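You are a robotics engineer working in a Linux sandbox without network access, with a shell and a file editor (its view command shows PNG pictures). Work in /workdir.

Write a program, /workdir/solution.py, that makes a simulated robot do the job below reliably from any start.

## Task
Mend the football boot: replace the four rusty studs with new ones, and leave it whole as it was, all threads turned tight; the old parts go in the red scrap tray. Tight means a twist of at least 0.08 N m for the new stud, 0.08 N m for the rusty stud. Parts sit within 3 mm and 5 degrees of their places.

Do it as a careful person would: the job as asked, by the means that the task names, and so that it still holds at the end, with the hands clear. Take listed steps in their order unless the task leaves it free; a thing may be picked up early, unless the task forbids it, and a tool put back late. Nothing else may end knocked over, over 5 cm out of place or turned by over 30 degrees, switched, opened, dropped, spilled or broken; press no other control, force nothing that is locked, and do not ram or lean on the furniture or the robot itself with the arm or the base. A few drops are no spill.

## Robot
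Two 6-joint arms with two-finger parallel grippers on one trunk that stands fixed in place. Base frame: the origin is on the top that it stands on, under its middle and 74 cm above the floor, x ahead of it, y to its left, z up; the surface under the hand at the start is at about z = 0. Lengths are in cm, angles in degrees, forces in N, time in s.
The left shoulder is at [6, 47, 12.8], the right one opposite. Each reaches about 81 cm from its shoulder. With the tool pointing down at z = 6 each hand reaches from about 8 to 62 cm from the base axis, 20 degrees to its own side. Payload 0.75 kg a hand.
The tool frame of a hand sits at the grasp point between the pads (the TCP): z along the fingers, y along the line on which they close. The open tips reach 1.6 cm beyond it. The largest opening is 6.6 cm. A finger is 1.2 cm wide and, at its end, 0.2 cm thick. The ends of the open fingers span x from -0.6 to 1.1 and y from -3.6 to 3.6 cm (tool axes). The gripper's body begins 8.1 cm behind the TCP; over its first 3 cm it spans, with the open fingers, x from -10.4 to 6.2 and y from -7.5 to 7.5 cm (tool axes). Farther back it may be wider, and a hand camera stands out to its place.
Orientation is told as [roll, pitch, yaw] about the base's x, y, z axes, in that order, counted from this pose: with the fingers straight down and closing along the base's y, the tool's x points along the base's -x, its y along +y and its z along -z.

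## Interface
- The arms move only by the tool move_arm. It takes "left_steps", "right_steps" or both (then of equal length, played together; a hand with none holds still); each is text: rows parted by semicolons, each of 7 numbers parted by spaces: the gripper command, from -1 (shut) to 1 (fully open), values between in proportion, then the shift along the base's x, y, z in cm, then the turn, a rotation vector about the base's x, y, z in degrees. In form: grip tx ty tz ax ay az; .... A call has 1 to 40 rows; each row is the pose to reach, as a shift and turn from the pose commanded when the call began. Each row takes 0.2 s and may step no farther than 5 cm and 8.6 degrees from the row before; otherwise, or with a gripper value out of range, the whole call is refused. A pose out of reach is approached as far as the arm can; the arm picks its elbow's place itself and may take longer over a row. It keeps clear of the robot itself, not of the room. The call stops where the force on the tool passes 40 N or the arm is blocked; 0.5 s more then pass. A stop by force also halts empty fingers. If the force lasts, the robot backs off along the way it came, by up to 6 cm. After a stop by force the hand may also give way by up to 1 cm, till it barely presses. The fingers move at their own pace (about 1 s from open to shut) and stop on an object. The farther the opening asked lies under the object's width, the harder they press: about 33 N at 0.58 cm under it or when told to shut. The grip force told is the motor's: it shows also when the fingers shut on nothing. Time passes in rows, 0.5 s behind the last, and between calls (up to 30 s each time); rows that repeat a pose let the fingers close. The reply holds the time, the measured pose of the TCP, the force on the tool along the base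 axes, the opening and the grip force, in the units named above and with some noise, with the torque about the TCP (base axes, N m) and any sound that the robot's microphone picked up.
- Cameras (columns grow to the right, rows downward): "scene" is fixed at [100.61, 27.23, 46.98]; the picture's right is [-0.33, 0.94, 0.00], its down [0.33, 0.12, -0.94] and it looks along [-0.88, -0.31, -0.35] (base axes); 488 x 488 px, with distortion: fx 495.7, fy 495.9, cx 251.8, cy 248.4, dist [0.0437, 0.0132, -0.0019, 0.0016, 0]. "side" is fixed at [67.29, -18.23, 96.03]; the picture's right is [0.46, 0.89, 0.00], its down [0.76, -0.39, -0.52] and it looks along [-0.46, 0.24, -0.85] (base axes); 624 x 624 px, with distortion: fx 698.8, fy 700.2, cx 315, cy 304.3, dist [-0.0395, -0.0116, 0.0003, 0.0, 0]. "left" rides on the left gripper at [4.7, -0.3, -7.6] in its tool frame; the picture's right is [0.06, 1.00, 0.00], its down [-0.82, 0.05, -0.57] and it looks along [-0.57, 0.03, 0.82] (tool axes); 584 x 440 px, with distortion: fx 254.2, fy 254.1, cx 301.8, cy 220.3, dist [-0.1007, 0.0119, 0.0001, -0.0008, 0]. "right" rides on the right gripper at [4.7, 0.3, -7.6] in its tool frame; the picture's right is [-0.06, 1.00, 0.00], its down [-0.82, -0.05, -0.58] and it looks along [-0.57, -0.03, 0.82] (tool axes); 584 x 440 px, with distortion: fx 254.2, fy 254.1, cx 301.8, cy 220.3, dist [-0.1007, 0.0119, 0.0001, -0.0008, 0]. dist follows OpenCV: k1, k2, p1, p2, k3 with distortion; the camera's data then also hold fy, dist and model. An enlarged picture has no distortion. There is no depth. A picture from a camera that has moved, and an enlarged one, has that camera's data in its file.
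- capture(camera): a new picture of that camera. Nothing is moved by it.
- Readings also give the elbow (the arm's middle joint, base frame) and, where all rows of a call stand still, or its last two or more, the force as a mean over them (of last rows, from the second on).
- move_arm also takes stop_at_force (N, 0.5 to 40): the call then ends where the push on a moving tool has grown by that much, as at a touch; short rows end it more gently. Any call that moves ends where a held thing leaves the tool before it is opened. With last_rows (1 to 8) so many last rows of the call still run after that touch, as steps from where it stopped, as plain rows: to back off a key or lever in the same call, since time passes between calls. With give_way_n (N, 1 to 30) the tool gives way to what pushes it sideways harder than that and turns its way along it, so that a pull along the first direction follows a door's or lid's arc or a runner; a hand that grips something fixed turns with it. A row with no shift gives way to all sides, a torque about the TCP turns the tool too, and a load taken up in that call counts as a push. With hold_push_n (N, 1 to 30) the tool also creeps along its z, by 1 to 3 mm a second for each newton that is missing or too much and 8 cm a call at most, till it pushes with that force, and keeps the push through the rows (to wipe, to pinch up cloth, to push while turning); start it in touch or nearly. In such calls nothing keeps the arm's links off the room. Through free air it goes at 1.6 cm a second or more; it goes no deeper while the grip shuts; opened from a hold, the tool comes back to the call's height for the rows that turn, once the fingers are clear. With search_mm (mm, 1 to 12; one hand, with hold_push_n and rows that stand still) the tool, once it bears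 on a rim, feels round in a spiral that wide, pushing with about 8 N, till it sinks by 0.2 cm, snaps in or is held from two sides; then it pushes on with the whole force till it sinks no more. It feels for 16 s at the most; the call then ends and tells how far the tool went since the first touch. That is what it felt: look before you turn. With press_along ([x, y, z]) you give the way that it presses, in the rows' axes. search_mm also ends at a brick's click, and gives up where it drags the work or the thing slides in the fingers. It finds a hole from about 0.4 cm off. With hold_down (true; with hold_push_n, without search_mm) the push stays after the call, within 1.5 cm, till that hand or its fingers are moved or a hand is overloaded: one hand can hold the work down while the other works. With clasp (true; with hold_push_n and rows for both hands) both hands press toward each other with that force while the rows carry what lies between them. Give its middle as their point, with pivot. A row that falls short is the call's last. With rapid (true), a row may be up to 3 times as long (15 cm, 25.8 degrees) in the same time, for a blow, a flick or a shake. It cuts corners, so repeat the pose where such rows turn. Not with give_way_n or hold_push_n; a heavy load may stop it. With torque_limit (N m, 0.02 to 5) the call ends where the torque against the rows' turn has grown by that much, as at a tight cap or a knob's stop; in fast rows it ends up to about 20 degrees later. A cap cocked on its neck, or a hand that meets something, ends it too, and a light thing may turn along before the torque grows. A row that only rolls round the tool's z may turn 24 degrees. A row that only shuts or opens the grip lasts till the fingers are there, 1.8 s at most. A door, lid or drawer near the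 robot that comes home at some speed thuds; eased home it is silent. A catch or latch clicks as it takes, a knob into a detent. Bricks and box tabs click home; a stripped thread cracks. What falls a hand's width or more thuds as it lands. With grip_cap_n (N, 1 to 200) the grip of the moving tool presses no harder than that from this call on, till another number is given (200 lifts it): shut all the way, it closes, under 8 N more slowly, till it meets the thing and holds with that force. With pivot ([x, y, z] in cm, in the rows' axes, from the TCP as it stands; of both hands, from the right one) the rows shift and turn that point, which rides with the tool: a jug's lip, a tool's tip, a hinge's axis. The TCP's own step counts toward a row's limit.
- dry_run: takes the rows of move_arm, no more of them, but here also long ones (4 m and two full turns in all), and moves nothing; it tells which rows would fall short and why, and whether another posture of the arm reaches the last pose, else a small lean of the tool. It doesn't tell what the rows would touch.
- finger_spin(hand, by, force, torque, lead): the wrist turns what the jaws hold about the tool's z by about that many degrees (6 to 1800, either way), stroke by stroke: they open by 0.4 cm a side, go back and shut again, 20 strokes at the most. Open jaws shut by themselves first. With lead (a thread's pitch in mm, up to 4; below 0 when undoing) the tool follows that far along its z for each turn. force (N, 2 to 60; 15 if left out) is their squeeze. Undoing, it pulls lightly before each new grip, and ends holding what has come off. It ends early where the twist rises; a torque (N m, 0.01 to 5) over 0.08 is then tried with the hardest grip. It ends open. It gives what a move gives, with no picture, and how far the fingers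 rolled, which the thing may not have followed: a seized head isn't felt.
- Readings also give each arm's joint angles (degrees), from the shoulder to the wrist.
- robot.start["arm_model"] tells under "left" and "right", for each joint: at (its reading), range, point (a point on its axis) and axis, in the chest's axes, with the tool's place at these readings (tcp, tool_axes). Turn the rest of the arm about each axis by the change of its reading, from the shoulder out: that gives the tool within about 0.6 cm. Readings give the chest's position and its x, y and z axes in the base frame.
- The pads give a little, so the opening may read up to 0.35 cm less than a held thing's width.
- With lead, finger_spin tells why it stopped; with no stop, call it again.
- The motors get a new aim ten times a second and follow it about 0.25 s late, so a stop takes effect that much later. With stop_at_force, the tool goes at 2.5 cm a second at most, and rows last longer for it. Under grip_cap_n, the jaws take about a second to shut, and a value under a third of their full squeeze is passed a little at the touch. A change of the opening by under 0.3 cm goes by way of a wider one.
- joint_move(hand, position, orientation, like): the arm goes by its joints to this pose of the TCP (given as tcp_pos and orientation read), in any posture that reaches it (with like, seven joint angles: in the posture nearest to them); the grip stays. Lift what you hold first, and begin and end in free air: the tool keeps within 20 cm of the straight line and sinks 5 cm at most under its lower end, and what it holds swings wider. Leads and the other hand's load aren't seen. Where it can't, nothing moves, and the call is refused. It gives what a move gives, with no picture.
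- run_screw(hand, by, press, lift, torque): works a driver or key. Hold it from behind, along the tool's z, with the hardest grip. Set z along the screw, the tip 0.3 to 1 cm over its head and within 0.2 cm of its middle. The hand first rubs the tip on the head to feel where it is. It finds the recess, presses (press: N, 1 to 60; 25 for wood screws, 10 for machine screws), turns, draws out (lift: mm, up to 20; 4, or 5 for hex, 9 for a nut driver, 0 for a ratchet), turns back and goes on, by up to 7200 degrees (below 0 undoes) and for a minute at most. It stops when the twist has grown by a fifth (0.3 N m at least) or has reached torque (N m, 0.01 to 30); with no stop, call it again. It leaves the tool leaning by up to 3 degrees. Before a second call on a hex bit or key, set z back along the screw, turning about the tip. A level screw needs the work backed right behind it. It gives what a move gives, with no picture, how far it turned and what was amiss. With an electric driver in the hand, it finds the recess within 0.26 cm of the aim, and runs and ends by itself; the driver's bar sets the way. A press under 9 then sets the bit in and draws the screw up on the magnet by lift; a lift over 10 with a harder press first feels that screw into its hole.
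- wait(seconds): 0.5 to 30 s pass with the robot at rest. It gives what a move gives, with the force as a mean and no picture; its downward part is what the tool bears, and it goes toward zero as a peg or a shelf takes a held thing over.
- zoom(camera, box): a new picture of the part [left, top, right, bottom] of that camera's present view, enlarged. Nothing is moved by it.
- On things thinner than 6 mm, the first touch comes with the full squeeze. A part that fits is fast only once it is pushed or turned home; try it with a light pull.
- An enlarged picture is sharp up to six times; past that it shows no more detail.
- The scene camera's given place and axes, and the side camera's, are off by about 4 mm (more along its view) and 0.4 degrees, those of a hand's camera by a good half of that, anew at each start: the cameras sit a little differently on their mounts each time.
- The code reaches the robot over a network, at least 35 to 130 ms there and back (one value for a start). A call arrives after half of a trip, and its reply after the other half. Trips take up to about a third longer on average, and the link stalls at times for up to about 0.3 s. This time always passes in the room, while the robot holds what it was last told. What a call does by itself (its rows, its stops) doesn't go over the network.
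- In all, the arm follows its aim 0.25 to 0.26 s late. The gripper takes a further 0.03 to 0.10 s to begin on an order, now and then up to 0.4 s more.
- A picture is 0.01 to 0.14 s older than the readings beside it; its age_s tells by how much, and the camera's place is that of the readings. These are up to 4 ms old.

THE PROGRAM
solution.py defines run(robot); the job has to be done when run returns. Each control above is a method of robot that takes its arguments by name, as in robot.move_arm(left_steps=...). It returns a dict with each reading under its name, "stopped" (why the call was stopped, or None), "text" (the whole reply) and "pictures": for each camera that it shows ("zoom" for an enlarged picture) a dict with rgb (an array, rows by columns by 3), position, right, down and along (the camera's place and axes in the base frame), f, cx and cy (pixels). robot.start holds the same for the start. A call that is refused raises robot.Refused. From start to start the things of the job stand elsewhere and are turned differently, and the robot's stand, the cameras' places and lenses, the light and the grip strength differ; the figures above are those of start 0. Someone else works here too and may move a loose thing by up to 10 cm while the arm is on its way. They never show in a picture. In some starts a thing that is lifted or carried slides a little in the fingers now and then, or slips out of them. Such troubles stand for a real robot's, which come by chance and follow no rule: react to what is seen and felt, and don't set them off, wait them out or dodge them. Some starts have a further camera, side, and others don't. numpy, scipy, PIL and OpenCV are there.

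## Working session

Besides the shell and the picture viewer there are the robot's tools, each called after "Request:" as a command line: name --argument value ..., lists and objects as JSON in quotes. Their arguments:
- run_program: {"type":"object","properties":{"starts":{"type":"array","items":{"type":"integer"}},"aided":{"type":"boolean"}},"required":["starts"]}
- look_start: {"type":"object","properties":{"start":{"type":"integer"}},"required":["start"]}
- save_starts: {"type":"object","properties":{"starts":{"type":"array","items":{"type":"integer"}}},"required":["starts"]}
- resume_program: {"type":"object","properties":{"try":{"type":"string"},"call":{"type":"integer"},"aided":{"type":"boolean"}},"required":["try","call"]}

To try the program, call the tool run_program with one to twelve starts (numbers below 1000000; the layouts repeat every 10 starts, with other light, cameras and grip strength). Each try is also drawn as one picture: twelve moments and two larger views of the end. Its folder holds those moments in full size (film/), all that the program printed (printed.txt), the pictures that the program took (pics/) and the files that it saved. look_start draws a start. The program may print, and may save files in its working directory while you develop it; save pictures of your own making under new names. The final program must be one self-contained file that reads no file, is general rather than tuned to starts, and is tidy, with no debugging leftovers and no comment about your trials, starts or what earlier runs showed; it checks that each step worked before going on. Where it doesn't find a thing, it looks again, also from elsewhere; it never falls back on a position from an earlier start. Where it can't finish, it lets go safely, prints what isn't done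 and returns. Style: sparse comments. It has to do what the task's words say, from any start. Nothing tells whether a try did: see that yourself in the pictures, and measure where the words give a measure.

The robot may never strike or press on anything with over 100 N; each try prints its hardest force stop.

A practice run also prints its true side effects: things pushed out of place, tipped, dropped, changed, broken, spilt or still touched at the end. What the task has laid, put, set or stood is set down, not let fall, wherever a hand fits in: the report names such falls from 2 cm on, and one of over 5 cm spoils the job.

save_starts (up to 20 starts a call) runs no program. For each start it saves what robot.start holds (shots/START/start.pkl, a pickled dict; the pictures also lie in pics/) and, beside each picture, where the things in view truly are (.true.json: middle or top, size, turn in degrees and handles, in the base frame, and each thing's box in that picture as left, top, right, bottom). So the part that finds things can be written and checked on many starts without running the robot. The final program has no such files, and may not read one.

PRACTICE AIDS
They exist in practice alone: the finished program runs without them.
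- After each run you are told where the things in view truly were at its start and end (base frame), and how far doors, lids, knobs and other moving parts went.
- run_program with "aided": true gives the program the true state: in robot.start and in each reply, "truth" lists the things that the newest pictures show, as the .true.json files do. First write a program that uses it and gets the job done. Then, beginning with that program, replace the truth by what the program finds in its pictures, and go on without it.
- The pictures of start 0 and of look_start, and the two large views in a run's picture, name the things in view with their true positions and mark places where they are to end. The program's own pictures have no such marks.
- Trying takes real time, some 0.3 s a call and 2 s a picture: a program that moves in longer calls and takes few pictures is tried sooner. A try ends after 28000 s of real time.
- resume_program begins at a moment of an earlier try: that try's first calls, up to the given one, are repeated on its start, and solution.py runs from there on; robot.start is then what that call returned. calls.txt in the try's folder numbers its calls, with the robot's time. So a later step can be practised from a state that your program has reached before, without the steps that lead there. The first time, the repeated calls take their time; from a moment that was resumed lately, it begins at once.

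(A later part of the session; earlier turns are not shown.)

```bash
cd /workdir && cat src/f_hands.py
```

```text
DEPTH = 0.35  # how far the tips reach past the middle of a loose stud's collar
START_TWIST = 16
TIGHT = 0.13  # N m
Way = collections.namedtuple('Way', 'cost arm pitch R opening')
Load = collections.namedtuple('Load', 'kind pitch')


class Hands(Bench):
    """Ways of taking, setting down and turning studs."""

    def __init__(self, robot):
        super().__init__(robot)
        self.trim = dict.fromkeys(self.arms, 0.0)
        self.strokes, self.loose_seats = collections.Counter(), set()
        self.setbacks, self.sole_in_doubt = 0, False

    def ways(self, arm, stud, leave_out=None, twist=0):
        """The best pose of the hand round a stud, for each pitch of the fingers against the stud's axis."""
        spin, pitch = grid(range(0, 360, 15), range(-135, 136, 5))
        tilt = stud.tilt % 180 if stud.kind == 'rusty' else stud.tilt
        R = about(2, bearing(stud.axis)) @ about(1, tilt) @ tool_frame(spin, pitch)
        good = (lean_of(R) < (72 if twist else 56)) & (np.abs(R[:, 2, 1]) < 0.1) & (arm not in stud.hidden_from)
        R, pitch = R[good], pitch[good]
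        postures = np.array([holding(arm, stud.centre, DEPTH, R), holding(arm, stud.centre, DEPTH - 3.5, R),
                             holding(arm, stud.centre, DEPTH, about(2, -twist) @ R)])
        slack = np.minimum(arm.slack(postures).min(0), postures[0, :, 2] - STEADY_ELBOW + 3)
        slack = np.where(np.ptp(postures[..., 5], axis=0) < 90, slack, -1)
        R, pitch, postures, slack = R[slack > 0], pitch[slack > 0], postures[:, slack > 0], slack[slack > 0]
        boxes = [b for b in self.boxes(stud if leave_out is None else leave_out) if box_distance(stud.centre, [b]) < 30]
        effort = (lean_of(R) / 25 + np.abs(postures[0]) @ [0, 0, 0, 1 / 60, 0, 1 / 600] + np.maximum(1 - slack / 8, 0)
                  + np.maximum(-pitch, 0) / 60 + np.maximum(1 - arm.clearance(postures[1], boxes, OPENING) / 3, 0))
        # A step that keeps failing is tried in other ways.
        effort += 0.8 * max(self.setbacks - 1, 0) * np.random.default_rng(self.setbacks).random(len(effort))
        ways = {}
        for opening, extra in ((3.6, 0),) if stud.kind is None else ((OPENING, 0), (2.6, 0.7)):
            room = arm.clearance(postures[:3 if twist else 2], boxes, opening).min(0)
            costs = effort + extra + 3 * np.maximum(0.8 - room, 0)
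            for k in np.flatnonzero(room > 0.25):
                if pitch[k] not in ways or costs[k] < ways[pitch[k]].cost:
                    ways[pitch[k]] = Way(costs[k], arm, pitch[k], R[k], opening)
        return ways

    def seat_ways(self, arm, index):
        ways = self.ways(arm, Stud('new', self.seat(index) + 0.9 * UP), index, START_TWIST)
        return {pitch: way for pitch, way in ways.items() if pitch >= -40}

    def check_hold(self, arm):
        if arm.gap < 0.4:
            raise Trouble('the stud has slipped out of the fingers')

    def check_collar(self, arm):
        self.check_hold(arm)
        if not COLLAR_GAP[0] < arm.gap < COLLAR_GAP[1]:
            raise Trouble('the stud is not held by its collar')

    def pick(self, stud, way, exact=True):
        """Takes a stud from the table, after a last look at where it lies."""
        self.use(way.arm)
        way.arm.grip(way.opening)
        TAG[0] = 'pick'  # DEV
        view = self.picture(way.arm, holding(way.arm, stud.centre, DEPTH - 3.5, way.R), stud.centre, 2.6)
        fit, stud.seen_by = refit_stud(view, stud), None
        note('  pick', way.arm.hand, stud.kind, 'pitch', way.pitch, 'lean %.0f' % lean_of(way.R), 'cost %.1f' % way.cost, way.opening, 'shift', fit.centre - stud.centre, 'match %.2f' % fit.match, nearest(stud.kind, fit.centre))  # DEV
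        if fit.match < 0.4 or np.linalg.norm(fit.centre - stud.centre) > 0.4:
            raise Trouble('the stud is no longer where it was seen')
        stud.centre = fit.centre
        self.grasp(stud, way, exact)
        self.lift(stud, way)

    def grasp(self, stud, way, exact):
        arm = way.arm
        arm.go(holding(arm, stud.centre, DEPTH - 0.4, way.R))
        arm.settle(holding(arm, stud.centre, DEPTH, way.R))
        arm.rest()
        arm.grip(0)
        note('     gap', arm.gap, arm.p + (TIP - DEPTH) * arm.R[:, 2] - stud.centre, arm.reply[arm.hand + '_grip_force'])  # DEV
        if not COLLAR_GAP[0] < arm.gap < COLLAR_GAP[1] and (exact and stud.kind == 'new' or arm.gap < 1.1):
            raise Trouble('the fingers missed the collar')
        self.studs = [other for other in self.studs if other is not stud]
        arm.load = Load(stud.kind, way.pitch)

    def lift(self, stud, way):
        way.arm.go(holding(way.arm, stud.centre, DEPTH - 3.5, way.R))
        self.check_hold(way.arm)

    def lower(self, arm, centre, R):
        """Brings the stud in the fingers down onto what is under this place."""
        q = holding(arm, centre + 0.9 * UP, DEPTH, R)
        with contextlib.suppress(Bump):
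            arm.go(q + 0.1 * (arm.q - q))
            arm.settle(q)
            arm.creep(-0.24, 2.3, 8.5)

    def release(self, arm, opening=OPENING):
        """Opens the fingers where they are and draws them back."""
        arm.rest()
        arm.grip(opening)
        arm.load = None
        for way in (unit(UP - arm.R[:, 2]), UP, unit(UP + unit(arm.chain.shoulder - arm.p))):
            q = arm.solve(arm.p + 3.5 * way, arm.R)
            if arm.slack(q) > -3:
                return arm.go(q)
        arm.go(arm.q - [0, 5, 0, 0, 0, 0])

    def set_down(self, place, way):
        arm = way.arm
        arm.travel(holding(arm, place.centre, DEPTH - 3.5, way.R), self.boxes())
        self.check_hold(arm)
        self.lower(arm, place.centre, way.R)
        note('  set down', arm.hand, place.centre, 'tilt %.0f' % place.tilt, 'lean %.0f' % lean_of(way.R), arm.p + (TIP - DEPTH) * arm.R[:, 2] - place.centre, arm.gap, arm.reply['time_s'])  # DEV
        self.check_hold(arm)
        self.release(arm, way.opening)

    def socket_lookout(self, arm, seat, R):
        """The posture nearest to the socket in which the stud in the fingers does not hide it."""
        back, rise, tip = grid(np.arange(0, 7.0), (0, 2), (0, -10, 10, -20, 20))
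        order = np.argsort(back + rise + np.abs(tip) / 4)
        shifts = np.outer(rise, UP) - np.outer(back, unit(R[:, 0] * [1, 1, 0]))
        postures = holding(arm, seat + 0.9 * UP - 4.5 * R[:, 2] + shifts, DEPTH, R @ about(1, tip))[order]
        postures = postures[(arm.slack(postures) > 0) & (postures[:, 2] > STEADY_ELBOW - 10)]
        postures = np.vstack([postures[arm.clearance(postures, self.boxes()) > 0.5],
                              holding(arm, seat + 0.9 * UP, DEPTH - 3.5, R)])
        return postures[would_show(arm, postures, seat + 0.85 * circle(8)).sum(1).argmax()]

    def find_socket(self, arm, index):
        """The way for the stud in the fingers into a socket, and where a close look shows that socket."""
        for _ in range(3):
            way, seat = self.seat_ways(arm, index).get(arm.load.pitch), self.seat(index)
            if way is None:
                raise OutOfReach('the socket is out of reach')
            TAG[0] = 'insert'  # DEV
            socket = spot_socket(self.picture(arm, self.socket_lookout(arm, seat, way.R), seat, 3), seat)
            note('  insert', index, arm.hand, 'pitch', way.pitch, 'cost %.1f' % way.cost, 'elbow %.0f' % arm.q[2], 'shift', socket is not None and socket - seat, '%.2f' % LOG[-1][1], self.boot, 'stud off', (lambda t: t and (arm.R.T @ (np.array(t[1]) - np.array(true('football boot')[0]['centre']) + np.r_[self.boot[:2], 7.3] - 0.2 * UP - arm.p) - [0, 0, TIP - DEPTH], t[2]))(true('football boot') and nearest('new', arm.p)))  # DEV
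            self.check_collar(arm)
            if socket is not None and np.linalg.norm(socket - seat) < 1:
                return way, socket
            if self.locate_seat(arm, index) in ('new', 'rusty'):
                break
        self.sole_in_doubt = True
        raise Trouble('the socket is not to be seen')

    def insert(self, arm, index):
        """Sets the stud in the fingers into a socket and starts its thread."""
        way, socket = self.find_socket(arm, index)
        arm.travel(holding(arm, socket + 0.9 * UP, DEPTH - 3.5, way.R), self.boxes())
        across = unit(way.R[:, 1] * [1, 1, 0])
        along = np.cross(across, UP)
        for a, b in ((0, 0), (0.28, 0), (-0.28, 0), (0, 0.28), (0, -0.28), (0.55, 0), (-0.55, 0)):
            centre = socket + 0.9 * UP + a * along + b * across
            self.lower(arm, centre, way.R)
            note('     lowered', a, b, arm.p + (TIP - DEPTH) * arm.R[:, 2] - centre, arm.gap, arm.support)  # DEV
            self.check_hold(arm)
            if self.thread_takes(arm):
                return self.leave_in_seat(way, index)
            self.check_collar(arm)
        raise Trouble('the stud does not find the socket')

    def leave_in_seat(self, way, index):
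        self.states[index], self.strokes[index] = way.arm.load.kind, 0
        self.loose_seats.add(index)
        self.release(way.arm, way.opening)

    def thread_takes(self, arm):
        """Twists the stud a little and tries it with a light pull."""
        centre, R = arm.p + (TIP - DEPTH) * arm.R[:, 2], arm.R
        for angle in (START_TWIST / 2, START_TWIST):
            with contextlib.suppress(Bump):
                arm.go(holding(arm, centre, DEPTH, about(2, -angle) @ R))
        return self.resists_pull(arm)

    def resists_pull(self, arm):
        z = arm.p[2]  # DEV
        held_back = arm.creep(0.3, 0.45, 12.5)
        note('     pull', held_back, '%.2f' % (arm.p[2] - z), arm.gap, arm.reply[arm.hand + '_contact_force'], arm.reply['time_s'])  # DEV
        return held_back and arm.gap > 0.4

    def take_hold(self, arm, index, sense, rise):
        """Shuts the fingers on the collar of a stud in its seat, with the wrist wound back for a stroke."""
        for attempt in range(5):
            roll = -sense * arm.chain.sign[5] * STROKE / 2
            q = np.r_[self.over_seat(arm, index, rise + self.trim[arm])[0][:5], roll]
            arm.grip(OPENING)
            if np.linalg.norm(arm.pose(q)[0] - arm.p) > 0.8:
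                arm.travel(np.r_[self.over_seat(arm, index, 2.5)[0][:5], roll], self.boxes(index))
            arm.go(q)
            arm.settle(q)
            arm.rest()
            arm.grip(0)
            note('     hold', index, arm.hand, 'gap', arm.gap, arm.p - arm.pose(q)[0], 'trim %.2f' % self.trim[arm], arm.reply[arm.hand + '_contact_force'], arm.reply['time_s'])  # DEV
            if COLLAR_GAP[0] < arm.gap < COLLAR_GAP[1]:
                return
            if 1 < arm.gap < 2.3:
                self.trim[arm] = np.clip(self.trim[arm] + (0.2 if arm.gap > COLLAR_GAP[1] else -0.2), -0.6, 0.6)
            if attempt % 2 or not 1 < arm.gap < 2.3:
                self.release(arm)
                self.locate_seat(arm, index)
        raise Trouble('the fingers do not find the collar')

    def lift_out(self, arm, index):
        self.states[index], arm.load = 'empty', Load(self.states[index], 0)
        arm.go(np.r_[self.over_seat(arm, index, 3.5)[0][:5], arm.q[5]])
        self.check_hold(arm)

    def unscrew(self, arm, index):
        """Turns a rusty stud until it comes away in the fingers."""
        for _ in range(9):
            self.take_hold(arm, index, -1, min(0.06 * self.strokes[index], 0.25))
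            arm.roll(-STROKE)
            self.strokes[index] += 1
            if self.strokes[index] > 3 and not self.resists_pull(arm):
                self.check_hold(arm)
                return self.lift_out(arm, index)
            arm.rest()
        raise Trouble('the rusty stud does not come free')

    def tighten(self, arm, index):
        """Turns a new stud home until the wrist feels well over the twist asked for."""
        for _ in range(11):
            self.take_hold(arm, index, 1, max(0.25 - 0.06 * self.strokes[index], 0))
            stopped = arm.roll(STROKE - 30, 23.8 if self.strokes[index] < 5 else 10, torque_limit=TIGHT)
            note('     stroke', self.strokes[index], 'q6 %.0f' % arm.q[5], 'twist %.2f' % arm.twist, arm.gap, stopped and stopped[:70])  # DEV
            if not stopped:
                self.strokes[index] += 1
            elif self.is_tight(arm):
                return self.release(arm)
        if not self.resists_pull(arm) and arm.gap > 0.4:
            self.lift_out(arm, index)
        raise Trouble('the new stud does not come tight')

    def is_tight(self, arm):
        """Leans into the turn by small steps until the twist has twice been felt."""
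        felt = 0
        while felt < 2 and COLLAR_GAP[0] < arm.gap < COLLAR_GAP[1] and arm.q[5] * arm.chain.sign[5] < STROKE / 2:
            arm.roll(2 if felt else 4)
            note('        twist %.2f' % arm.twist, 'q6 %.0f' % arm.q[5], arm.gap)  # DEV
            felt = felt + 1 if arm.twist > TIGHT else 0
        return felt == 2 and arm.gap > COLLAR_GAP[0]
```

```bash
cd /workdir && cat src/g_job.py; cat dev/devlog.py dev/tail.py dev/sum.sh dev/ed.py dev/state.py
```

```text
HOPELESS = 99


def pair(takes, leaves):
    """The cheapest way to take a stud and to leave it again without changing the grip."""
    pairs = [(takes[pitch].cost + leaves[pitch].cost, takes[pitch], leaves[pitch]) for pitch in takes if pitch in leaves]
    return cheapest(pairs)


def cheapest(pairs):
    return min(pairs, key=lambda item: item[0], default=(HOPELESS, None, None))


def anywhere(stud):
    """The plan that any resting place suits."""
    return 0, None, None


class Job(Hands):
    """Decides what is to be done next, and what to do when a step fails."""

    def __init__(self, robot):
        super().__init__(robot)
        self.surveyed, self.worn = set(), set()
        self.in_scrap, self.reviewed = [], False
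        self.failures = collections.Counter()

    def nearest_first(self, point):
        return sorted(self.arms, key=lambda arm: np.linalg.norm(point[:2] - arm.chain.shoulder[:2]))

    def turner(self, index, preferred=None):
        arms = self.nearest_first(self.seat(index))
        return min(arms, key=lambda arm: self.over_seat(arm, index)[1] - 3 * (arm is preferred))

    def free_spots(self, arms, near):
        """Clear places on the table within easy reach of these arms."""
        x, y = grid(range(12, 51, 2), range(-40, 41, 2))
        points, boxes = np.c_[x, y, np.full(len(x), 0.9)], self.boxes()
        room = np.minimum(box_distance(points, boxes) + 4, box_distance(points + 10 * UP, boxes))
        reach = np.array([np.linalg.norm((points - arm.chain.shoulder)[:, :2], axis=1) for arm in arms])
        worth = np.minimum(room, 12) - 0.5 * np.maximum(np.abs(reach - 40) - 6, 0).max(0)
        worth = np.where((room > 7) & ~self.in_tray(points), worth - 0.05 * np.linalg.norm(points - near, axis=1), -99)
        for _ in range(4):
            spot = points[worth.argmax()]
            worth[np.linalg.norm(points - spot, axis=1) < 6] = -99
            yield spot

    def wayside(self, kind, takes, plan, near, stud=None):
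        """One of the grips `takes`, a way to leave the stud with it where `plan` can take it up, and that place."""
        arm = next(iter(takes.values())).arm
        spots = [spot for both in zip(self.free_spots(self.arms, near), self.free_spots([arm], near)) for spot in both]
        places = [Stud(kind, spot) for spot in spots]
        places += [Stud(kind, spot, axis_of(90, heading)) for spot in spots[:4] for heading in range(0, 360, 30)]
        least, best = HOPELESS, None
        for tried, place in enumerate(places, 1):
            cost, take, leave = pair(takes, self.ways(arm, place, stud))
            cost += plan(place)[0] + place.tilt / 30 if take else 0
            if cost < least:
                least, best = cost, (take, leave, place)
            if least < tried:
                break
        return best

    def leave_on_table(self, place, way):
        self.set_down(place, way)
        self.studs.append(place)

    def put_aside(self, arm, plan=anywhere):
        """Sets the stud in the fingers down on the table, where `plan` can take it up."""
        held = {arm.load.pitch: Way(0, arm, arm.load.pitch, arm.R, OPENING)}
        choice = self.wayside(arm.load.kind, held, plan, arm.p)
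        if choice is None:
            raise Trouble('there is no room to set the stud down')
        self.leave_on_table(choice[2], choice[1])

    def take(self, stud, plan):
        """Picks a stud up as `plan` wants it and returns the arm, or else does what brings that nearer."""
        _, way, _ = plan(stud)
        if way is None:
            self.relocate(stud, plan)
        elif stud.seen_by is not way.arm:
            self.inspect(way.arm, stud)
        else:
            self.pick(stud, way)
            return way.arm

    def relocate(self, stud, plan):
        """Moves a stud that cannot be used as it lies into a pose in which it can, or else just into the open."""
        for exact, arm in itertools.product((True, False), self.nearest_first(stud.centre)):
            takes = arm not in stud.hidden_from and self.ways(arm, stud if exact else Stud(None, stud.centre), stud)
            choice = takes and self.wayside(stud.kind, takes, plan if exact else anywhere, stud.centre, stud)
            if choice and stud.seen_by is not arm:
                return self.inspect(arm, stud)
            if choice:
                take, leave, place = choice
                self.pick(stud, take, exact)
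                return self.leave_on_table(place, leave._replace(opening=take.opening))
        stud.seen_by, stud.promise, stud.hidden_from = None, stud.promise - 1, set()
        raise Trouble(f'a {stud.kind} stud lies where the fingers cannot take it')

    def take_off_sole(self, stud):
        """Moves a stud from the sole to the table, unless it proves to be caught in a socket's thread."""
        sockets = [index for index, state in enumerate(self.states)
                   if state == 'empty' and np.linalg.norm(self.seat(index) - stud.centre) < 1.3]
        stud.centre[2] += 0.4 * len(sockets)
        ways = [way for arm in self.arms for way in self.ways(arm, Stud(None, stud.centre)).values()]
        way = min(ways, key=lambda way: way.cost, default=None)
        if way is None:
            raise Trouble('it lies where the fingers cannot take it')
        self.use(way.arm)
        way.arm.grip(way.opening)
        way.arm.travel(holding(way.arm, stud.centre, DEPTH - 3.5, way.R), self.boxes())
        self.grasp(stud, way, exact=False)
        if sockets and self.resists_pull(way.arm):
            return self.leave_in_seat(way, sockets[0])
        self.lift(stud, way)
        (self.to_tray if stud.kind == 'rusty' else self.put_aside)(way.arm)

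    def inspected(self, kind, count):
        """Up to so many loose studs whose pose is known; the table is searched again if some are missing."""
        found = self.inspect_known(kind, count)
        for arm in self.nearest_first(self.last_missed):
            if len(found) < count:
                self.survey(arm)
                found = self.inspect_known(kind, count)
        if not found:
            self.sole_in_doubt = True
            raise Trouble(f'no loose {kind} stud is to be seen')
        return found

    def inspect_known(self, kind, count):
        found = []
        for stud in sorted((s for s in self.studs if s.kind == kind), key=lambda s: -s.promise - 9 * bool(s.seen_by)):
            for arm in self.nearest_first(stud.centre if kind == 'new' else 0.8 * stud.centre[:2] + 0.2 * self.tray[:2]):
                if len(found) < count and stud in self.studs and not stud.seen_by:
                    with contextlib.suppress(OutOfReach):
                        self.inspect(arm, stud)
            found += [stud] if stud.seen_by else []
        return found[:count]

    def tray_place(self, axis=UP):
        """A free place on the floor of the tray."""
        across, along = grid((0, -2.3, 2.3), (-1.4, 1.4, -4.2, 4.2))
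        places = np.r_[self.tray[:2], 1.3] + np.c_[across, along, 0 * along] @ about(2, self.tray[2]).T
        room = [min([2.3] + [np.linalg.norm(place[:2] - other) for other in self.in_scrap]) for place in places]
        return Stud('rusty', places[np.argmax(room)], axis)

    def tray_ways(self, arm):
        ways = {}
        for axis in [UP] + [axis_of(90, self.tray[2] + heading) for heading in range(0, 360, 90)]:
            for pitch, way in self.ways(arm, self.tray_place(axis)).items():
                ways[pitch] = min(way, ways.get(pitch, way), key=lambda w: w.cost)
        return ways

    def scrap_plan(self):
        """Gives for a stud the cheapest pair of ways from where it lies into the tray."""
        leaves = {arm: self.tray_ways(arm) for arm in self.arms}
        return lambda stud: cheapest([pair(self.ways(arm, stud), leaves[arm]) for arm in self.arms if leaves[arm]])

    def tray_lookouts(self, arm):
        """Postures that show all of the tray from above, the best first."""
        heading, pitch, distance = grid(self.tray[2] + np.arange(0, 360, 15), (-10, 0, 10, 20), (26, 30, 35))
        R = tool_frame(heading, pitch)
        postures = arm.solve(np.r_[self.tray[:2], 2] - R @ arm.mount[0] - R @ unit([-0.13, 0, 1]) * distance[:, None], R)
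        good = np.flatnonzero(arm.slack(postures) > 0)
        good = good[arm.clearance(postures[good], self.boxes()) > 2]
        outline = np.r_[self.tray[:2], 2] + block(*np.outer(np.r_[TRAY + 1, 0], (-1, 1)), 3) @ about(2, self.tray[2]).T
        worth = would_show(arm, postures[good], outline).mean(1) - 0.005 * distance[good] - 0.002 * np.abs(pitch[good] + 8)
        return postures[good[np.argsort(0.0001 * np.abs(postures[good, 5] - arm.q[5]) - worth)]]

    def look_at_tray(self, arm):
        """Brings the place of the tray, and of the studs in it, up to date."""
        for _ in range(3):
            TAG[0] = 'tray'  # DEV
            for q in self.tray_lookouts(arm)[:1]:
                view, before = self.picture(arm, q), self.tray
                tray, share = fit_rectangle([view], 'tray', 2, TRAY, before)
                note('  tray', tray, '%.2f' % share, self.tray, [(t['centre'], t['yaw']) for t in true('red scrap tray')])  # DEV
                self.tray = tray if share > 0.75 else before
                if share > 0.75 and np.linalg.norm(tray[:2] - before[:2]) < 1.5:
                    self.in_scrap = spot_scrap(view, tray)
                    note('  count', len(self.in_scrap), LOG[-len(self.in_scrap):] if self.in_scrap else '', sum(self.in_tray(np.array(t['centre'])) for t in true('rusty stud')))  # DEV
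                    return
            self.take_stock([self.picture(arm, q) for q in self.lookouts(arm)])
        raise Trouble('the tray is not where it was seen')

    def to_tray(self, arm):
        """Sets the stud in the fingers down in the tray, after a last look at where that stands."""
        if arm.load.pitch in self.tray_ways(arm):
            self.look_at_tray(arm)
        way = self.tray_ways(arm).get(arm.load.pitch)
        if way is None:
            return self.put_aside(arm, self.scrap_plan())
        place = self.tray_place()
        self.set_down(place, way)
        self.in_scrap.append(place.centre[:2])

    def count_tray(self):
        arm = self.nearest_first(self.tray)[0]
        self.use(arm)
        arm.grip(OPENING)
        self.look_at_tray(arm)

    def learn(self, arm):
        """Calibrate an arm."""
        self.calibrate(arm)

    def look_round(self, arm):
        """Look over the table."""
        self.survey(arm)
        self.surveyed.add(arm)

    def find_tray(self):
        """Find the scrap tray."""
        for arm in self.arms:
            self.survey(arm)
        if self.tray is None:
            raise Trouble('the tray is not to be seen')

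    def remove(self, index):
        """Unscrew a rusty stud."""
        self.worn.add(index)
        arm = self.turner(index, self.nearest_first(self.tray)[0])
        arm.grip(OPENING)
        if self.locate_seat(arm, index) == 'empty':
            self.states[index] = 'empty'
        else:
            self.unscrew(arm, index)
            self.to_tray(arm)

    def unscrapped(self):
        return sum(self.states[index] != 'rusty' for index in self.worn) - len(self.in_scrap)

    def clear_sole(self):
        """Take a fallen stud off the sole."""
        TAG[0] = 'sole'  # DEV
        fallen = spot_fallen(self.sole_views(self.nearest_first(self.last_missed)[0]), self.states)
        note('  fallen', [(s.kind, s.centre, nearest(s.kind, s.centre)) for s in fallen], LOG[-len(fallen):] if fallen else '', [(t['name'], t['centre']) for t in TRUTH if t['name'].endswith(' stud') and t['centre'][2] > 13 and min(np.linalg.norm(self.seat(i)[:2] - t['centre'][:2]) for i in range(6)) > 1.2])  # DEV
        self.sole_in_doubt = bool(fallen)
        if fallen:
            self.take_off_sole(fallen[self.setbacks % len(fallen)])

    def scrap(self, _):
        """Bring a rusty stud to the tray."""
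        if not any(stud.kind == 'rusty' for stud in self.studs):
            self.count_tray()
        if self.unscrapped() > 0:
            arm = self.take(self.inspected('rusty', 1)[0], self.scrap_plan())
            if arm:
                self.to_tray(arm)

    def fit(self, count):
        """Set a new stud into an empty socket."""
        empty = [index for index, state in enumerate(self.states) if state == 'empty']
        studs = self.inspected('new', count)
        seats = [{arm: self.seat_ways(arm, index) for arm in self.arms} for index in empty]

        def plans(stud):
            takes = {arm: self.ways(arm, stud) for arm in self.arms}
            return [cheapest([pair(takes[arm], seat[arm]) for arm in self.arms]) for seat in seats]

        costs = np.array([[plan[0] for plan in plans(stud)] for stud in studs])
        note('  costs', str(costs.round(1).tolist()))  # DEV
        shares = zip(*linear_sum_assignment(costs))
        row, column = max(shares, key=lambda cell: (studs[cell[0]].promise > 0, -costs[cell]))
        arm = self.take(studs[row], lambda stud: plans(stud)[column])
        if arm:
            self.insert(arm, empty[column])

    def finish(self, index):
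        """Turn a new stud tight."""
        arm = self.turner(index)
        arm.grip(OPENING)
        if self.locate_seat(arm, index) == 'empty':
            self.states[index] = 'empty'
        else:
            self.tighten(arm, index)
        self.loose_seats.remove(index)

    def review(self):
        """Check the boot and the tray."""
        self.count_tray()
        TAG[0] = 'review'  # DEV
        seen = seat_states(self.sole_views(self.nearest_first(self.tray)[0]), self.boot)
        note('  review', seen)  # DEV
        for index, state in enumerate(seen):
            if state != 'new':
                self.states[index] = self.locate_seat(self.turner(index), index) or self.states[index]
        self.reviewed = not self.steps_at_hand()

    def steps_at_hand(self):
        rusty, empty = self.unscrapped(), self.states.count('empty')
        steps = [(self.clear_sole,)] * self.sole_in_doubt + [(self.scrap, rusty)] * (rusty > 0)
        steps += [(self.remove, index) for index, state in enumerate(self.states) if state == 'rusty']
        steps += [(self.finish, index) for index in self.loose_seats if self.states[index] == 'new']
        return steps + [(self.fit, empty)] * (empty > 0)

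    def steps(self):
        """The steps still to be done, the most urgent first."""
        for arm in self.arms[::-1]:
            if arm.load:
                return [(self.empty_hand, arm)]
            if arm.white is None:
                return [(self.learn, arm)]
            if arm not in self.surveyed:
                return [(self.look_round, arm)]
        if self.tray is None:
            return [(self.find_tray,)]
        return self.steps_at_hand() or [(self.review,)] * (not self.reviewed)

    def empty_hand(self, arm):
        """Set down the stud in the fingers."""
        self.check_hold(arm)
        self.put_aside(arm)

    def free_fingers(self):
        """Opens fingers that a failed step has left shut on nothing, or on a stud that needs no holding."""
        for arm in self.arms:
            if arm.load and arm.gap < 0.4:
                self.last_missed, self.sole_in_doubt, arm.load = arm.p, True, None
            if arm.gap_asked == 0 and not arm.load:
                self.release(arm)

    def work(self):
        for _ in range(110):
            step = min(self.steps(), key=lambda step: self.failures[step] // 4, default=None)
            if step is None or self.failures[step] == 8:
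                break
            self.setbacks = self.failures[step]
            LOG.append(('state', max(a.reply['time_s'] for a in self.arms), self.boot, self.board, self.tray, list(self.states), [(s.kind, s.centre, s.axis, s.promise, s.seen_by and s.seen_by.hand) for s in self.studs], [(a.errors, a.q, a.white) for a in self.arms]))  # DEV
            note('STEP', step[0].__name__, [getattr(a, 'hand', a) for a in step[1:]], max(a.reply['time_s'] for a in self.arms))  # DEV
            try:
                step[0](*step[1:])
            except Trouble as trouble:
                print(f'{step[0].__doc__} Not yet: {trouble}.')
                note('TROUBLE', trouble)  # DEV
                self.failures[step] += 1
                with contextlib.suppress(Trouble):
                    self.free_fingers()

    def leave(self):
        for arm in self.arms:
            with contextlib.suppress(Trouble):
                if arm.gap_asked == 0:
                    if arm.load:
                        arm.creep(-0.8, 45, 8.5)
                    self.release(arm)
                self.park(arm)


def run(robot):
    job = Job(robot)
    job.work()
    job.leave()
    undone = job.steps() + job.steps_at_hand()
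    print('Not done: ' + ' '.join({step[0].__doc__: 0 for step in undone}) if undone else 'The boot is mended.')


import pickle  # DEV
np.set_printoptions(precision=2, suppress=True, linewidth=200)  # DEV
LOG, TRUTH, PICS, TAG, SCORE = [], [], [], [''], []  # DEV
def keep(arm, picture, q): PICS.append(dict(tag=TAG[0], hand=arm.hand, q=q, gap=arm.gap, errors=arm.errors.copy(), t=arm.reply['time_s'], truth=list(TRUTH), pic={**picture, 'rgb': cv2.imencode('.png', picture['rgb'])[1]}))  # DEV
def dump(robot): pickle.dump(dict(log=LOG, pics=PICS, start={**robot.start, 'pictures': {k: {**v, 'rgb': cv2.imencode('.png', v['rgb'])[1]} for k, v in robot.start['pictures'].items()}}), open('log.pkl', 'wb'))  # DEV
def true(name, T=None): return [t for t in (TRUTH if T is None else T) if t['name'] == name]  # DEV
def nearest(kind, P): return min([(round(float(np.linalg.norm(np.array(t['centre']) - P)), 2), t['centre'], t['tilt'], t['yaw']) for t in true(kind + ' stud')], default=None)  # DEV
DEVFILE = open('dev.txt', 'w') if 'FakeRobot' not in globals() and 'glob' not in globals() else None  # DEV
def note(*a): print(*a, file=DEVFILE, flush=True)  # DEV


_run = run
def run(robot):
    try:
        _run(robot)
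    finally:
        dump(robot)
#!/bin/bash
# summary of dev logs
for d in "$@"; do echo "== $d"; grep -E 'DROP|TROUBLE|BUMP|by hub|calibrated|  pick|  insert|lowered|  count|review|set down.*tilt 90' $d/dev.txt | sed -E 's/calibrated (left|right) ([0-9]+) \[[^]]*\]/cal \1 \2/; s/np.float64//g; s/array//g' | cut -c1-${W:-170}; done
def sub(f,a,b,n=1):
    s=open(f).read(); assert s.count(a)>=1,(f,a); assert n==0 or s.count(a)==n,(f,a,s.count(a)); open(f,'w').write(s.replace(a,b))
def between(f,a,b,new):
    s=open(f).read(); i=s.index(a); j=s.index(b,i+1) if b else len(s); open(f,'w').write(s[:i]+new+s[j:])
A,B,C,D,E,F,G=['/workdir/src/'+x+'.py' for x in ('a_geom','b_arm','c_boot','d_stud','e_bench','f_hands','g_job')]
exec(open('/workdir/dev/lib.py').read())
import time
def restore(run,t):
    d=pickle.load(open(f'/workdir/runs/{run}/log.pkl','rb'))
    for v in d['start']['pictures'].values(): v['rgb']=cv2.imdecode(v['rgb'],1)
    J=Job(FakeRobot(d['start'])); e=min((e for e in d['log'] if e[0]=='state'),key=lambda e:abs(e[1]-t))
    _,_,J.boot,J.board,J.tray,J.states,studs,arms=e[:8]; H={a.hand:a for a in J.arms}
    for a,(err,q,w) in zip(J.arms,arms): a.q=q; a.correct(err); a.white=w; a.gap=a.gap_asked=3.2
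    for k,c,ax,p,by in studs: s=Stud(k,c,ax); s.promise=p; s.seen_by=H.get(by); J.studs.append(s)
    return J
```

```bash
cd /workdir && cat dev/x_sole.py dev/x_drop.py; cat dev/lib.py; cut -c1-260 runs/032_start72/dev.txt | head -60
```

```text
_send = Arm.send
DROPS = dict(n=0, rng=None, last=-99)
def send_with_drops(self, q):
    if DROPS['rng'] is None:
        DROPS['rng'] = np.random.default_rng(int(self.robot.start['pictures']['scene']['rgb'].sum()))
    rng = DROPS['rng']
    job = JOB[0]
    if self.load and (self.load.kind == 'new' or DROPS['n'] < 1) and self.gap > 0.4 and self.gap_asked == 0 and DROPS['n'] < 5 and self.p[2] > 17 and not job.sole_in_doubt and rng.random() < 0.4 \
            and box_distance(self.p - (self.p[2] - 14) * UP, job.boot_boxes()) < 1:
        aim = place_points(job.boot, np.array([rng.uniform(-5.5, 5.5), rng.uniform(-12, 12), rng.uniform(19.5, 22)]))
        goal = self.solve(aim, self.R)
        if self.slack(goal) > -5 and abs(goal[5] - self.q[5]) < 90:
            _send(self, goal)
        DROPS['n'] += 1
        note('DROP', self.hand, self.load, self.p.round(1), self.reply['time_s'])
        self.grip(3.0)
        self.grip(0)
        raise Bump('test drop')
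    _send(self, q)
Arm.send = send_with_drops
JOB = []
_init = Job.__init__
def init(self, robot):
    _init(self, robot)
    JOB.append(self)
Job.__init__ = init


_send = Arm.send
DROPS = dict(n=0, rng=None)
def send_with_drops(self, q):
    if DROPS['rng'] is None:
        DROPS['rng'] = np.random.default_rng(int(self.robot.start['pictures']['scene']['rgb'].sum()))
    rng = DROPS['rng']
    if self.load and self.gap > 0.4 and self.gap_asked == 0 and np.abs(q - self.q)[:5].max() > 3.5 and DROPS['n'] < 5 and rng.random() < 0.13:
        _send(self, self.q + rng.uniform(0.2, 1) * (q - self.q))
        DROPS['n'] += 1
        note('DROP', self.hand, self.load, self.p.round(1), self.reply['time_s'])
        self.grip(3.0)
        self.grip(0)
        raise Bump('test drop')
    _send(self, q)
Arm.send = send_with_drops
import glob,sys,os
for f in sorted(glob.glob('/workdir/src/[a-y]_*.py')):
    exec(compile(open(f).read(),f,'exec'))
    if f.endswith('a_geom.py'): exec(open('/workdir/dev/devlog.py').read())
class FakeRobot:
    class Refused(Exception): pass
    def __init__(s,start): s.start=start
def load(run):
    d=pickle.load(open(f'/workdir/runs/{run}/log.pkl','rb'))
    for v in d['start']['pictures'].values(): v['rgb']=cv2.imdecode(v['rgb'],1)
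    rb=FakeRobot(d['start']); arms={h:Arm(rb,h) for h in('left','right')}; V=[]
    for p in d['pics']:
        p['pic']['rgb']=cv2.imdecode(p['pic']['rgb'],1); a=arms[p['hand']]; a.errors=p['errors']
        v=View(p['pic'],a,p['q']); v.tag=p['tag']; v.gap=p['gap']; v.truth=p['truth']; v.t=p['t']; v.hand=p['hand']; v.errors=p['errors']; V.append(v)
    return d,arms,V
def sheet(ims,cols,scale=1,out='/workdir/v/m.png',labels=None):
    ims=[cv2.resize(np.ascontiguousarray(i),None,fx=scale,fy=scale,interpolation=cv2.INTER_AREA if scale<=1 else cv2.INTER_CUBIC) for i in ims]
    ims=[np.dstack([i]*3) if i.ndim==2 else i for i in ims]
    H=max(i.shape[0] for i in ims); W=max(i.shape[1] for i in ims); o=np.zeros(((len(ims)+cols-1)//cols*H,cols*W,3),np.uint8)
    for k,im in enumerate(ims):
        cv2.putText(im,str(k if labels is None else labels[k]),(3,14),0,.5,(255,255,0),1); y,x=divmod(k,cols); o[y*H:y*H+im.shape[0],x*W:x*W+im.shape[1]]=im
    cv2.imwrite(out,o[...,::-1])
def calib(arms,V):
    st=['rusty','new','rusty','rusty','new','rusty']; out={}
    for h in arms:
        ok=[]
        for v in [v for v in V if v.tag=='cal' and v.hand==h]:
            v.place(); g=spot_boot(v,range(-12,13,4))
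            if g is not None and fit_view(v,g,st): ok.append(v)
        if ok:
            out[h]=calibrate(arms[h],ok)[0]; w=np.median([v.white for v in ok],0); arms[h].white=w.astype(np.float32)
    for v in V: v.place()
    return out
def show_fit(v,s):
    w,size,sh=appearance(v,s.kind,s.centre,s.axis); e=(v.evidence[...,0]*v.evidence[...,1]*200).astype(np.uint8); im=np.dstack([e]*3)//2+v.rgb//2
    for u,g in zip(v.project(w),sh): cv2.circle(im,tuple(np.int32(u)),1,(255,0,0) if g>.5 else (0,90,255),-1)
    return im
def load2(run):
    d,arms,V=load(run); key='/workdir/v/cache_'+run+'.pkl'
    if not os.path.exists(key):
        for h in arms:
            cal=[v for v in V if v.tag=='cal' and v.hand==h]; W=[]
            arms[h].errors=[v.errors for v in V if v.hand==h][-1]
            for v in cal[:4]:
                v.place(); g=spot_boot(v,range(-12,13,4))
                if g is not None and fit_view(v,g,['rusty','new','rusty','rusty','new','rusty']): W.append(v.white)
            arms[h].white=np.median(W,0).astype(np.float32)
        pickle.dump({h:arms[h].white for h in arms},open(key,'wb'))
    for h,w in pickle.load(open(key,'rb')).items(): arms[h].white=w; arms[h].errors=[v.errors for v in V if v.hand==h][-1]
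    return d,arms,V
STEP learn ['right'] 0.0
  find boot right 0.84 (array([31.79, -0.24,  0.36,  0.51, -0.3 , -3.66]), np.float64(1.0))
calibrated right 11 [-0.05 -0.34  0.13  0.15  0.74 -3.7   0.08  0.15 -0.1   0.38  0.19  0.06 -0.06 -0.05 -0.04] [31.76 -0.57  0.    0.    0.   -0.06] 0.7998806692406788 ['rusty', 'new', 'rusty', 'rusty', 'new', 'rusty']
STEP look_round ['right'] 33.2
  stock None [ 28.55 -24.3    1.5 ] [('new', array([44.58,  4.24]), np.float64(1.2))]
STEP learn ['left'] 50.8
  find boot left 1.00 (array([30.78, -1.42,  1.79, -4.13,  1.01, -0.06]), np.float64(1.0))
TROUBLE the pictures of the boot do not agree
STEP learn ['left'] 86.5
  find boot left 0.97 (array([33.61, -1.5 ,  3.91, -5.84,  0.82,  3.57]), np.float64(1.0))
calibrated left 11 [ 1.62  0.54  0.14 -5.11  0.19  0.04 -0.01 -0.02  0.22 -0.21 -0.04  0.33 -0.15 -0.09  0.01] [31.76 -0.38  0.    0.    0.    0.33] 1.4779751688641207 ['rusty', 'new', 'rusty', 'rusty', 'new', 'rusty']
STEP look_round ['left'] 122.4
  stock [29.6 27.   1.5] [ 28.55 -24.3    1.5 ] [('new', array([41.86, 23.46]), np.float64(1.75)), ('new', array([43.65,  2.81]), np.float64(2.4)), ('new', array([33.83, 39.13]), np.float64(1.4)), ('new', array([37.83, 29.51]), np.float64(1.2))]
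STEP remove [0] 141.7
  seat 0 left 2 [30.8  -1.35  0.05 -0.5   0.92  0.3 ] rusty [([32.0, -0.7, 7.3], -90.0)]
     hold 0 left gap 1.62 [ 0.07  0.03 -0.  ] trim 0.00 [-0.7, 0.4, 1.2] 155.2
     hold 0 left gap 1.62 [0.02 0.1  0.1 ] trim 0.00 [-0.6, 2.7, -0.4] 167.1
     hold 0 left gap 1.63 [ 0.    0.08 -0.03] trim 0.00 [-3.0, 3.0, -0.8] 184.7
     hold 0 left gap 1.63 [0.08 0.02 0.02] trim 0.00 [-0.3, 1.4, -0.3] 196.8
     pull True 0.03 1.62 [-0.9, 2.9, -18.0] 201.1
     hold 0 left gap 1.62 [0.08 0.02 0.09] trim 0.00 [-0.1, 1.0, 0.4] 209.8
     pull False 0.59 1.62 [-0.3, 0.3, -4.8] 215.6
DROP left Load(kind='rusty', pitch=0) [30.5  0.8 20. ] 221.4
TROUBLE test drop
STEP clear_sole [] 226.7
  fallen [('rusty', array([30.46,  0.81, 14.93]), (1.41, [31.7, 1.5, 14.9], 0, 129.0))] [('peak', 0.9)] [('new stud', [34.3, 9.8, 15.1]), ('new stud', [29.0, -8.2, 15.1]), ('rusty stud', [31.7, 1.5, 14.9]), ('rusty stud', [28.8, -2.6, 14.9]), ('rusty stud', [3
     gap 1.63 [ 0.02 -0.    0.09] 32.5
  set down left [16.   0.   0.9] tilt 0 lean 0 [ 0.02 -0.04  0.14] 1.63 264.0
STEP clear_sole [] 266.7
  fallen []  [('new stud', [34.3, 9.8, 15.1]), ('new stud', [29.0, -8.2, 15.1]), ('rusty stud', [28.8, -2.6, 14.9]), ('rusty stud', [35.5, -2.6, 14.9]), ('rusty stud', [34.9, -8.2, 14.9])]
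STEP scrap [1] 284.1
  inspect right rusty [17.12  0.75  0.85] tilt 0 0 match 0.87 [(2.41, 0), (2.26, 90), (2.25, 180), (2.21, 90)] (0.24, [17.3, 0.6, 0.9], 0, 129.0)
  pick right rusty pitch 0 lean 0 cost 1.3 3.2 shift [-0.01  0.01  0.  ] match 0.89 (0.25, [17.3, 0.6, 0.9], 0, 129.0)
     gap 1.63 [-0.04  0.05 -0.02] 33.3
  tray [ 28.55 -24.3    1.5 ] 0.99 [ 28.55 -24.3    1.5 ] [([28.7, -24.5, 1.2], -89.0)]
  count 0  0
  set down right [ 28.59 -25.7    1.3 ] tilt 0 lean 0 [-0.02 -0.06 -0.09] 1.63 327.6
STEP remove [2] 330.3
  seat 2 right 2 [31.76 -0.61 -0.05  0.09 -0.21 -0.15] rusty [([32.0, -0.7, 7.3], -90.0)]
     hold 2 right gap 1.62 [-0.03  0.03 -0.04] trim 0.00 [-1.1, -3.9, -0.7] 348.2
     hold 2 right gap 1.62 [-0.01  0.04 -0.06] trim 0.00 [0.0, 2.0, -1.0] 361.6
     hold 2 right gap 1.62 [-0.04 -0.04  0.05] trim 0.00 [0.1, 0.9, -0.9] 374.8
     hold 2 right gap 1.62 [-0.04  0.05  0.1 ] trim 0.00 [-0.8, 1.3, 0.4] 387.6
     pull True 0.01 1.62 [-3.4, -7.0, -20.7] 391.8
     hold 2 right gap 1.63 [-0.01  0.05  0.08] trim 0.00 [2.5, 5.0, -0.4] 401.9
     pull False 0.56 1.62 [-0.5, -2.8, -6.4] 407.7
  tray [ 28.55 -24.3    1.5 ] 0.99 [ 28.55 -24.3    1.5 ] [([28.8, -24.4, 1.2], -89.0)]
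  count 1 [('peak', 0.42)] 1
  set down right [ 28.51 -22.9    1.3 ] tilt 0 lean 0 [0.05 0.02 0.17] 1.62 424.7
STEP remove [3] 427.4
  seat 3 right 2 [31.76 -0.57 -0.01 -0.07  0.22 -0.11] rusty [([32.0, -0.7, 7.3], -90.0)]
     hold 3 right gap 1.62 [-0.03 -0.01 -0.08] trim 0.00 [5.2, 8.5, 2.8] 444.7
     hold 3 right gap 1.62 [-0.02  0.03 -0.08] trim 0.00 [4.9, 9.2, 2.5] 459.0
     hold 3 right gap 1.62 [-0.05 -0.05 -0.06] trim 0.00 [9.1, 13.3, 11.4] 472.0
     hold 3 right gap 1.62 [-0.02  0.03  0.1 ] trim 0.00 [0.1, 1.4, 0.2] 485.7
     pull True 0.01 1.62 [-2.5, -2.9, -12.7] 489.9
     hold 3 right gap 1.62 [-0.03  0.   -0.34] trim 0.00 [6.3, 9.0, 1.2] 499.2
     pull False 0.87 1.62 [-5.1, -5.8, -5.3] 505.0
  tray [ 28.55 -24.3    1.5 ] 0.99 [ 28.55 -24.3    1.5 ] [([28.8, -24.4, 1.2], -89.0)]
  count 2 [('peak', 0.4), ('peak', 0.39)] 2
```

```bash
cd /workdir && tail -60 runs/032_start72/dev.txt | cut -c1-240
```

```text
STEP fit [3] 3617.6
  stock [29.6  27.15  1.5 ] [ 28.55 -24.15   1.5 ] [('new', array([46.33, 31.56]), np.float64(1.4)), ('new', array([14.62,  8.84]), np.float64(1.3)), ('new', array([ 36.82, -11.33]), 0.77)]
  inspect left new [14.55  9.18  1.29] tilt 111 -87 match 1.02 [(1.03, 111), (0.81, 90), (0.62, 33), (0.6, 90)] (1.5, [15.9, 9.7, 0.9], 112, -31.0)
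  inspect right new [ 36.16 -10.8    4.8 ] tilt 33 145 match 0.53 [(0.86, 33), (0.77, 111), (0.42, 111), (0.17, 90)] (12.86, [28.9, -8.2, 15.1], 0, -90.0)
  stock [29.6  27.15  1.5 ] [ 28.7  -24.15   1.5 ] [('new', array([46.33, 31.56]), np.float64(1.4)), ('new', array([15.77,  9.57]), np.float64(1.3))]
  inspect left new [14.53  9.14  1.15] tilt 111 -88 match 1.01 [(0.98, 111), (0.7, 90), (0.58, 33), (0.56, 33)] (1.5, [15.9, 9.7, 0.9], 112, -31.0)
  costs [[10.4, 99.0, 99.0], [9.6, 11.0, 9.3]]
       by hub right [  12.  -10.   75.   -0.  115. -157.] [ 81.  50.  42.  -0.  88. -84.] False False
       by hub right [ 82.  50.  42.  -1.  88. -84.] [81. 50. 42. -0. 88. 66.] False False
       by hub right [81. 50. 42. -0. 88. 66.] [ 81.  50.  42.  -0.  88. 156.] False False
  inspect right new [15.71  9.95  1.02] tilt 111 -87 match 0.95 [(1.06, 111), (0.79, 90), (0.65, 111), (0.64, 33)] (0.34, [15.9, 9.7, 0.9], 112, -31.0)
STEP fit [3] 3742.3
  stock [29.6 27.  -1.5] [ 28.7  -24.15   1.5 ] [('new', array([46.33, 31.56]), np.float64(1.4)), ('new', array([14.63,  8.74]), np.float64(1.3))]
  inspect left new [14.53  9.18  1.31] tilt 111 -86 match 1.03 [(1.25, 111), (1.02, 90), (0.84, 33), (0.81, 180)] (1.52, [15.9, 9.7, 0.9], 112, -31.0)
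  stock [29.6 27.  -1.5] [ 28.7  -24.15   1.5 ] [('new', array([46.33, 31.56]), np.float64(1.4)), ('new', array([15.79,  9.55]), np.float64(1.3))]
  inspect left new [14.56  9.16  1.23] tilt 111 -87 match 0.99 [(1.26, 111), (1.03, 90), (0.82, 33), (0.8, 180)] (1.49, [15.9, 9.7, 0.9], 112, -31.0)
  costs [[10.4, 99.0, 99.0], [99.0, 10.9, 9.1]]
       by hub right [81. 49. 41. -0. 89. 27.] [ 81.  50.  41.  -0.  88. 147.] False False
  inspect right new [15.67  9.94  0.99] tilt 111 -89 match 0.98 [(1.15, 111), (0.91, 90), (0.77, 33), (0.69, 90)] (0.35, [15.9, 9.7, 0.9], 112, -31.0)
STEP fit [3] 3843.3
  stock [29.75 27.    1.5 ] [ 28.7  -24.15   1.5 ] [('new', array([46.33, 31.56]), np.float64(1.4)), ('new', array([14.56,  8.77]), np.float64(1.3))]
       by hub left [  74.   11.  106.    5.   61. -117.] [ 70.  -0. 125.  14.  38. -37.] False False
  inspect left new [14.55  9.19  1.36] tilt 111 -87 match 0.98 [(0.9, 111), (0.65, 90), (0.49, 33), (0.49, 33)] (1.52, [15.9, 9.7, 0.9], 112, -31.0)
  stock [29.75 27.    1.5 ] [ 28.7  -24.15   1.5 ] [('new', array([46.33, 31.56]), np.float64(1.4)), ('new', array([15.78,  9.56]), np.float64(1.3))]
  inspect left new [14.54  9.15  1.16] tilt 111 -89 match 1.01 [(0.97, 111), (0.7, 90), (0.58, 33), (0.55, 33)] (1.49, [15.9, 9.7, 0.9], 112, -31.0)
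  costs [[10.4, 99.0, 99.0], [9.5, 11.0, 9.3]]
       by hub right [  81.   50.   42.   -0.   88. -163.] [ 81.  50.  42.  -0.  88. -73.] False False
       by hub right [ 81.  50.  42.  -0.  88. -73.] [81. 50. 42. -0. 88. 77.] False False
  inspect right new [15.7   9.96  1.02] tilt 111 -88 match 0.97 [(1.1, 111), (0.85, 90), (0.71, 33), (0.7, 111)] (0.35, [15.9, 9.7, 0.9], 112, -31.0)
STEP fit [3] 3958.8
  stock [29.6 27.   1.5] [ 28.7  -24.15   1.5 ] [('new', array([46.33, 31.56]), np.float64(1.4)), ('new', array([14.48,  8.58]), np.float64(1.4))]
  inspect left new [14.55  9.19  1.26] tilt 111 -87 match 1.00 [(1.06, 111), (0.75, 90), (0.69, 33), (0.62, 33)] (1.49, [15.9, 9.7, 0.9], 112, -31.0)
  stock [29.6 27.   1.5] [ 28.7  -24.15   1.5 ] [('new', array([46.33, 31.56]), np.float64(1.4)), ('new', array([15.73,  9.5 ]), np.float64(1.3)), ('new', array([ 34.1 , -16.41]), np.float64(0.6))]
  inspect left new [14.56  9.15  1.27] tilt 111 -86 match 0.99 [(1.27, 111), (1.04, 90), (0.85, 33), (0.81, 180)] (1.5, [15.9, 9.7, 0.9], 112, -31.0)
  inspect right new [ 36.48 -14.96   5.73] tilt 111 -13 match 0.23 [(0.12, 111), (0.11, 33), (0.07, 90), (0.07, 90)] (13.82, [28.9, -8.2, 15.1], 0, -90.0)
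  costs [[10.4, 99.0, 99.0], [99.0, 10.8, 9.1]]
       by hub right [ 82.  49.  41.  -0.  88. -86.] [81. 50. 41. -0. 88. 64.] True False
TROUBLE no clear way for the right arm
STEP fit [3] 4059.4
       by hub right [ 82.  49.  41.  -0.  88. -86.] [ 12. -10.  75.   0. 115. -86.] True False
TROUBLE no clear way for the right arm
STEP fit [3] 4059.4
       by hub right [ 82.  49.  41.  -0.  88. -86.] [ 12. -10.  75.   0. 115. -86.] True False
TROUBLE no clear way for the right arm
STEP fit [3] 4059.4
       by hub right [ 82.  49.  41.  -0.  88. -86.] [ 12. -10.  75.   0. 115. -86.] True False
TROUBLE no clear way for the right arm
STEP fit [3] 4059.4
       by hub right [ 82.  49.  41.  -0.  88. -86.] [ 12. -10.  75.   0. 115. -86.] True False
TROUBLE no clear way for the right arm
STEP fit [3] 4059.4
       by hub right [ 82.  49.  41.  -0.  88. -86.] [ 12. -10.  75.   0. 115. -86.] True False
TROUBLE no clear way for the right arm
STEP fit [3] 4059.4
       by hub right [ 82.  49.  41.  -0.  88. -86.] [ 12. -10.  75.   0. 115. -86.] True False
TROUBLE no clear way for the right arm
STEP fit [3] 4059.4
       by hub right [ 82.  49.  41.  -0.  88. -86.] [ 12. -10.  75.   0. 115. -86.] True False
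TROUBLE no clear way for the right arm
       by hub right [ 82.  49.  41.  -0.  88. -86.] [ 12. -10.  75.   0. 115. -86.] True False
```

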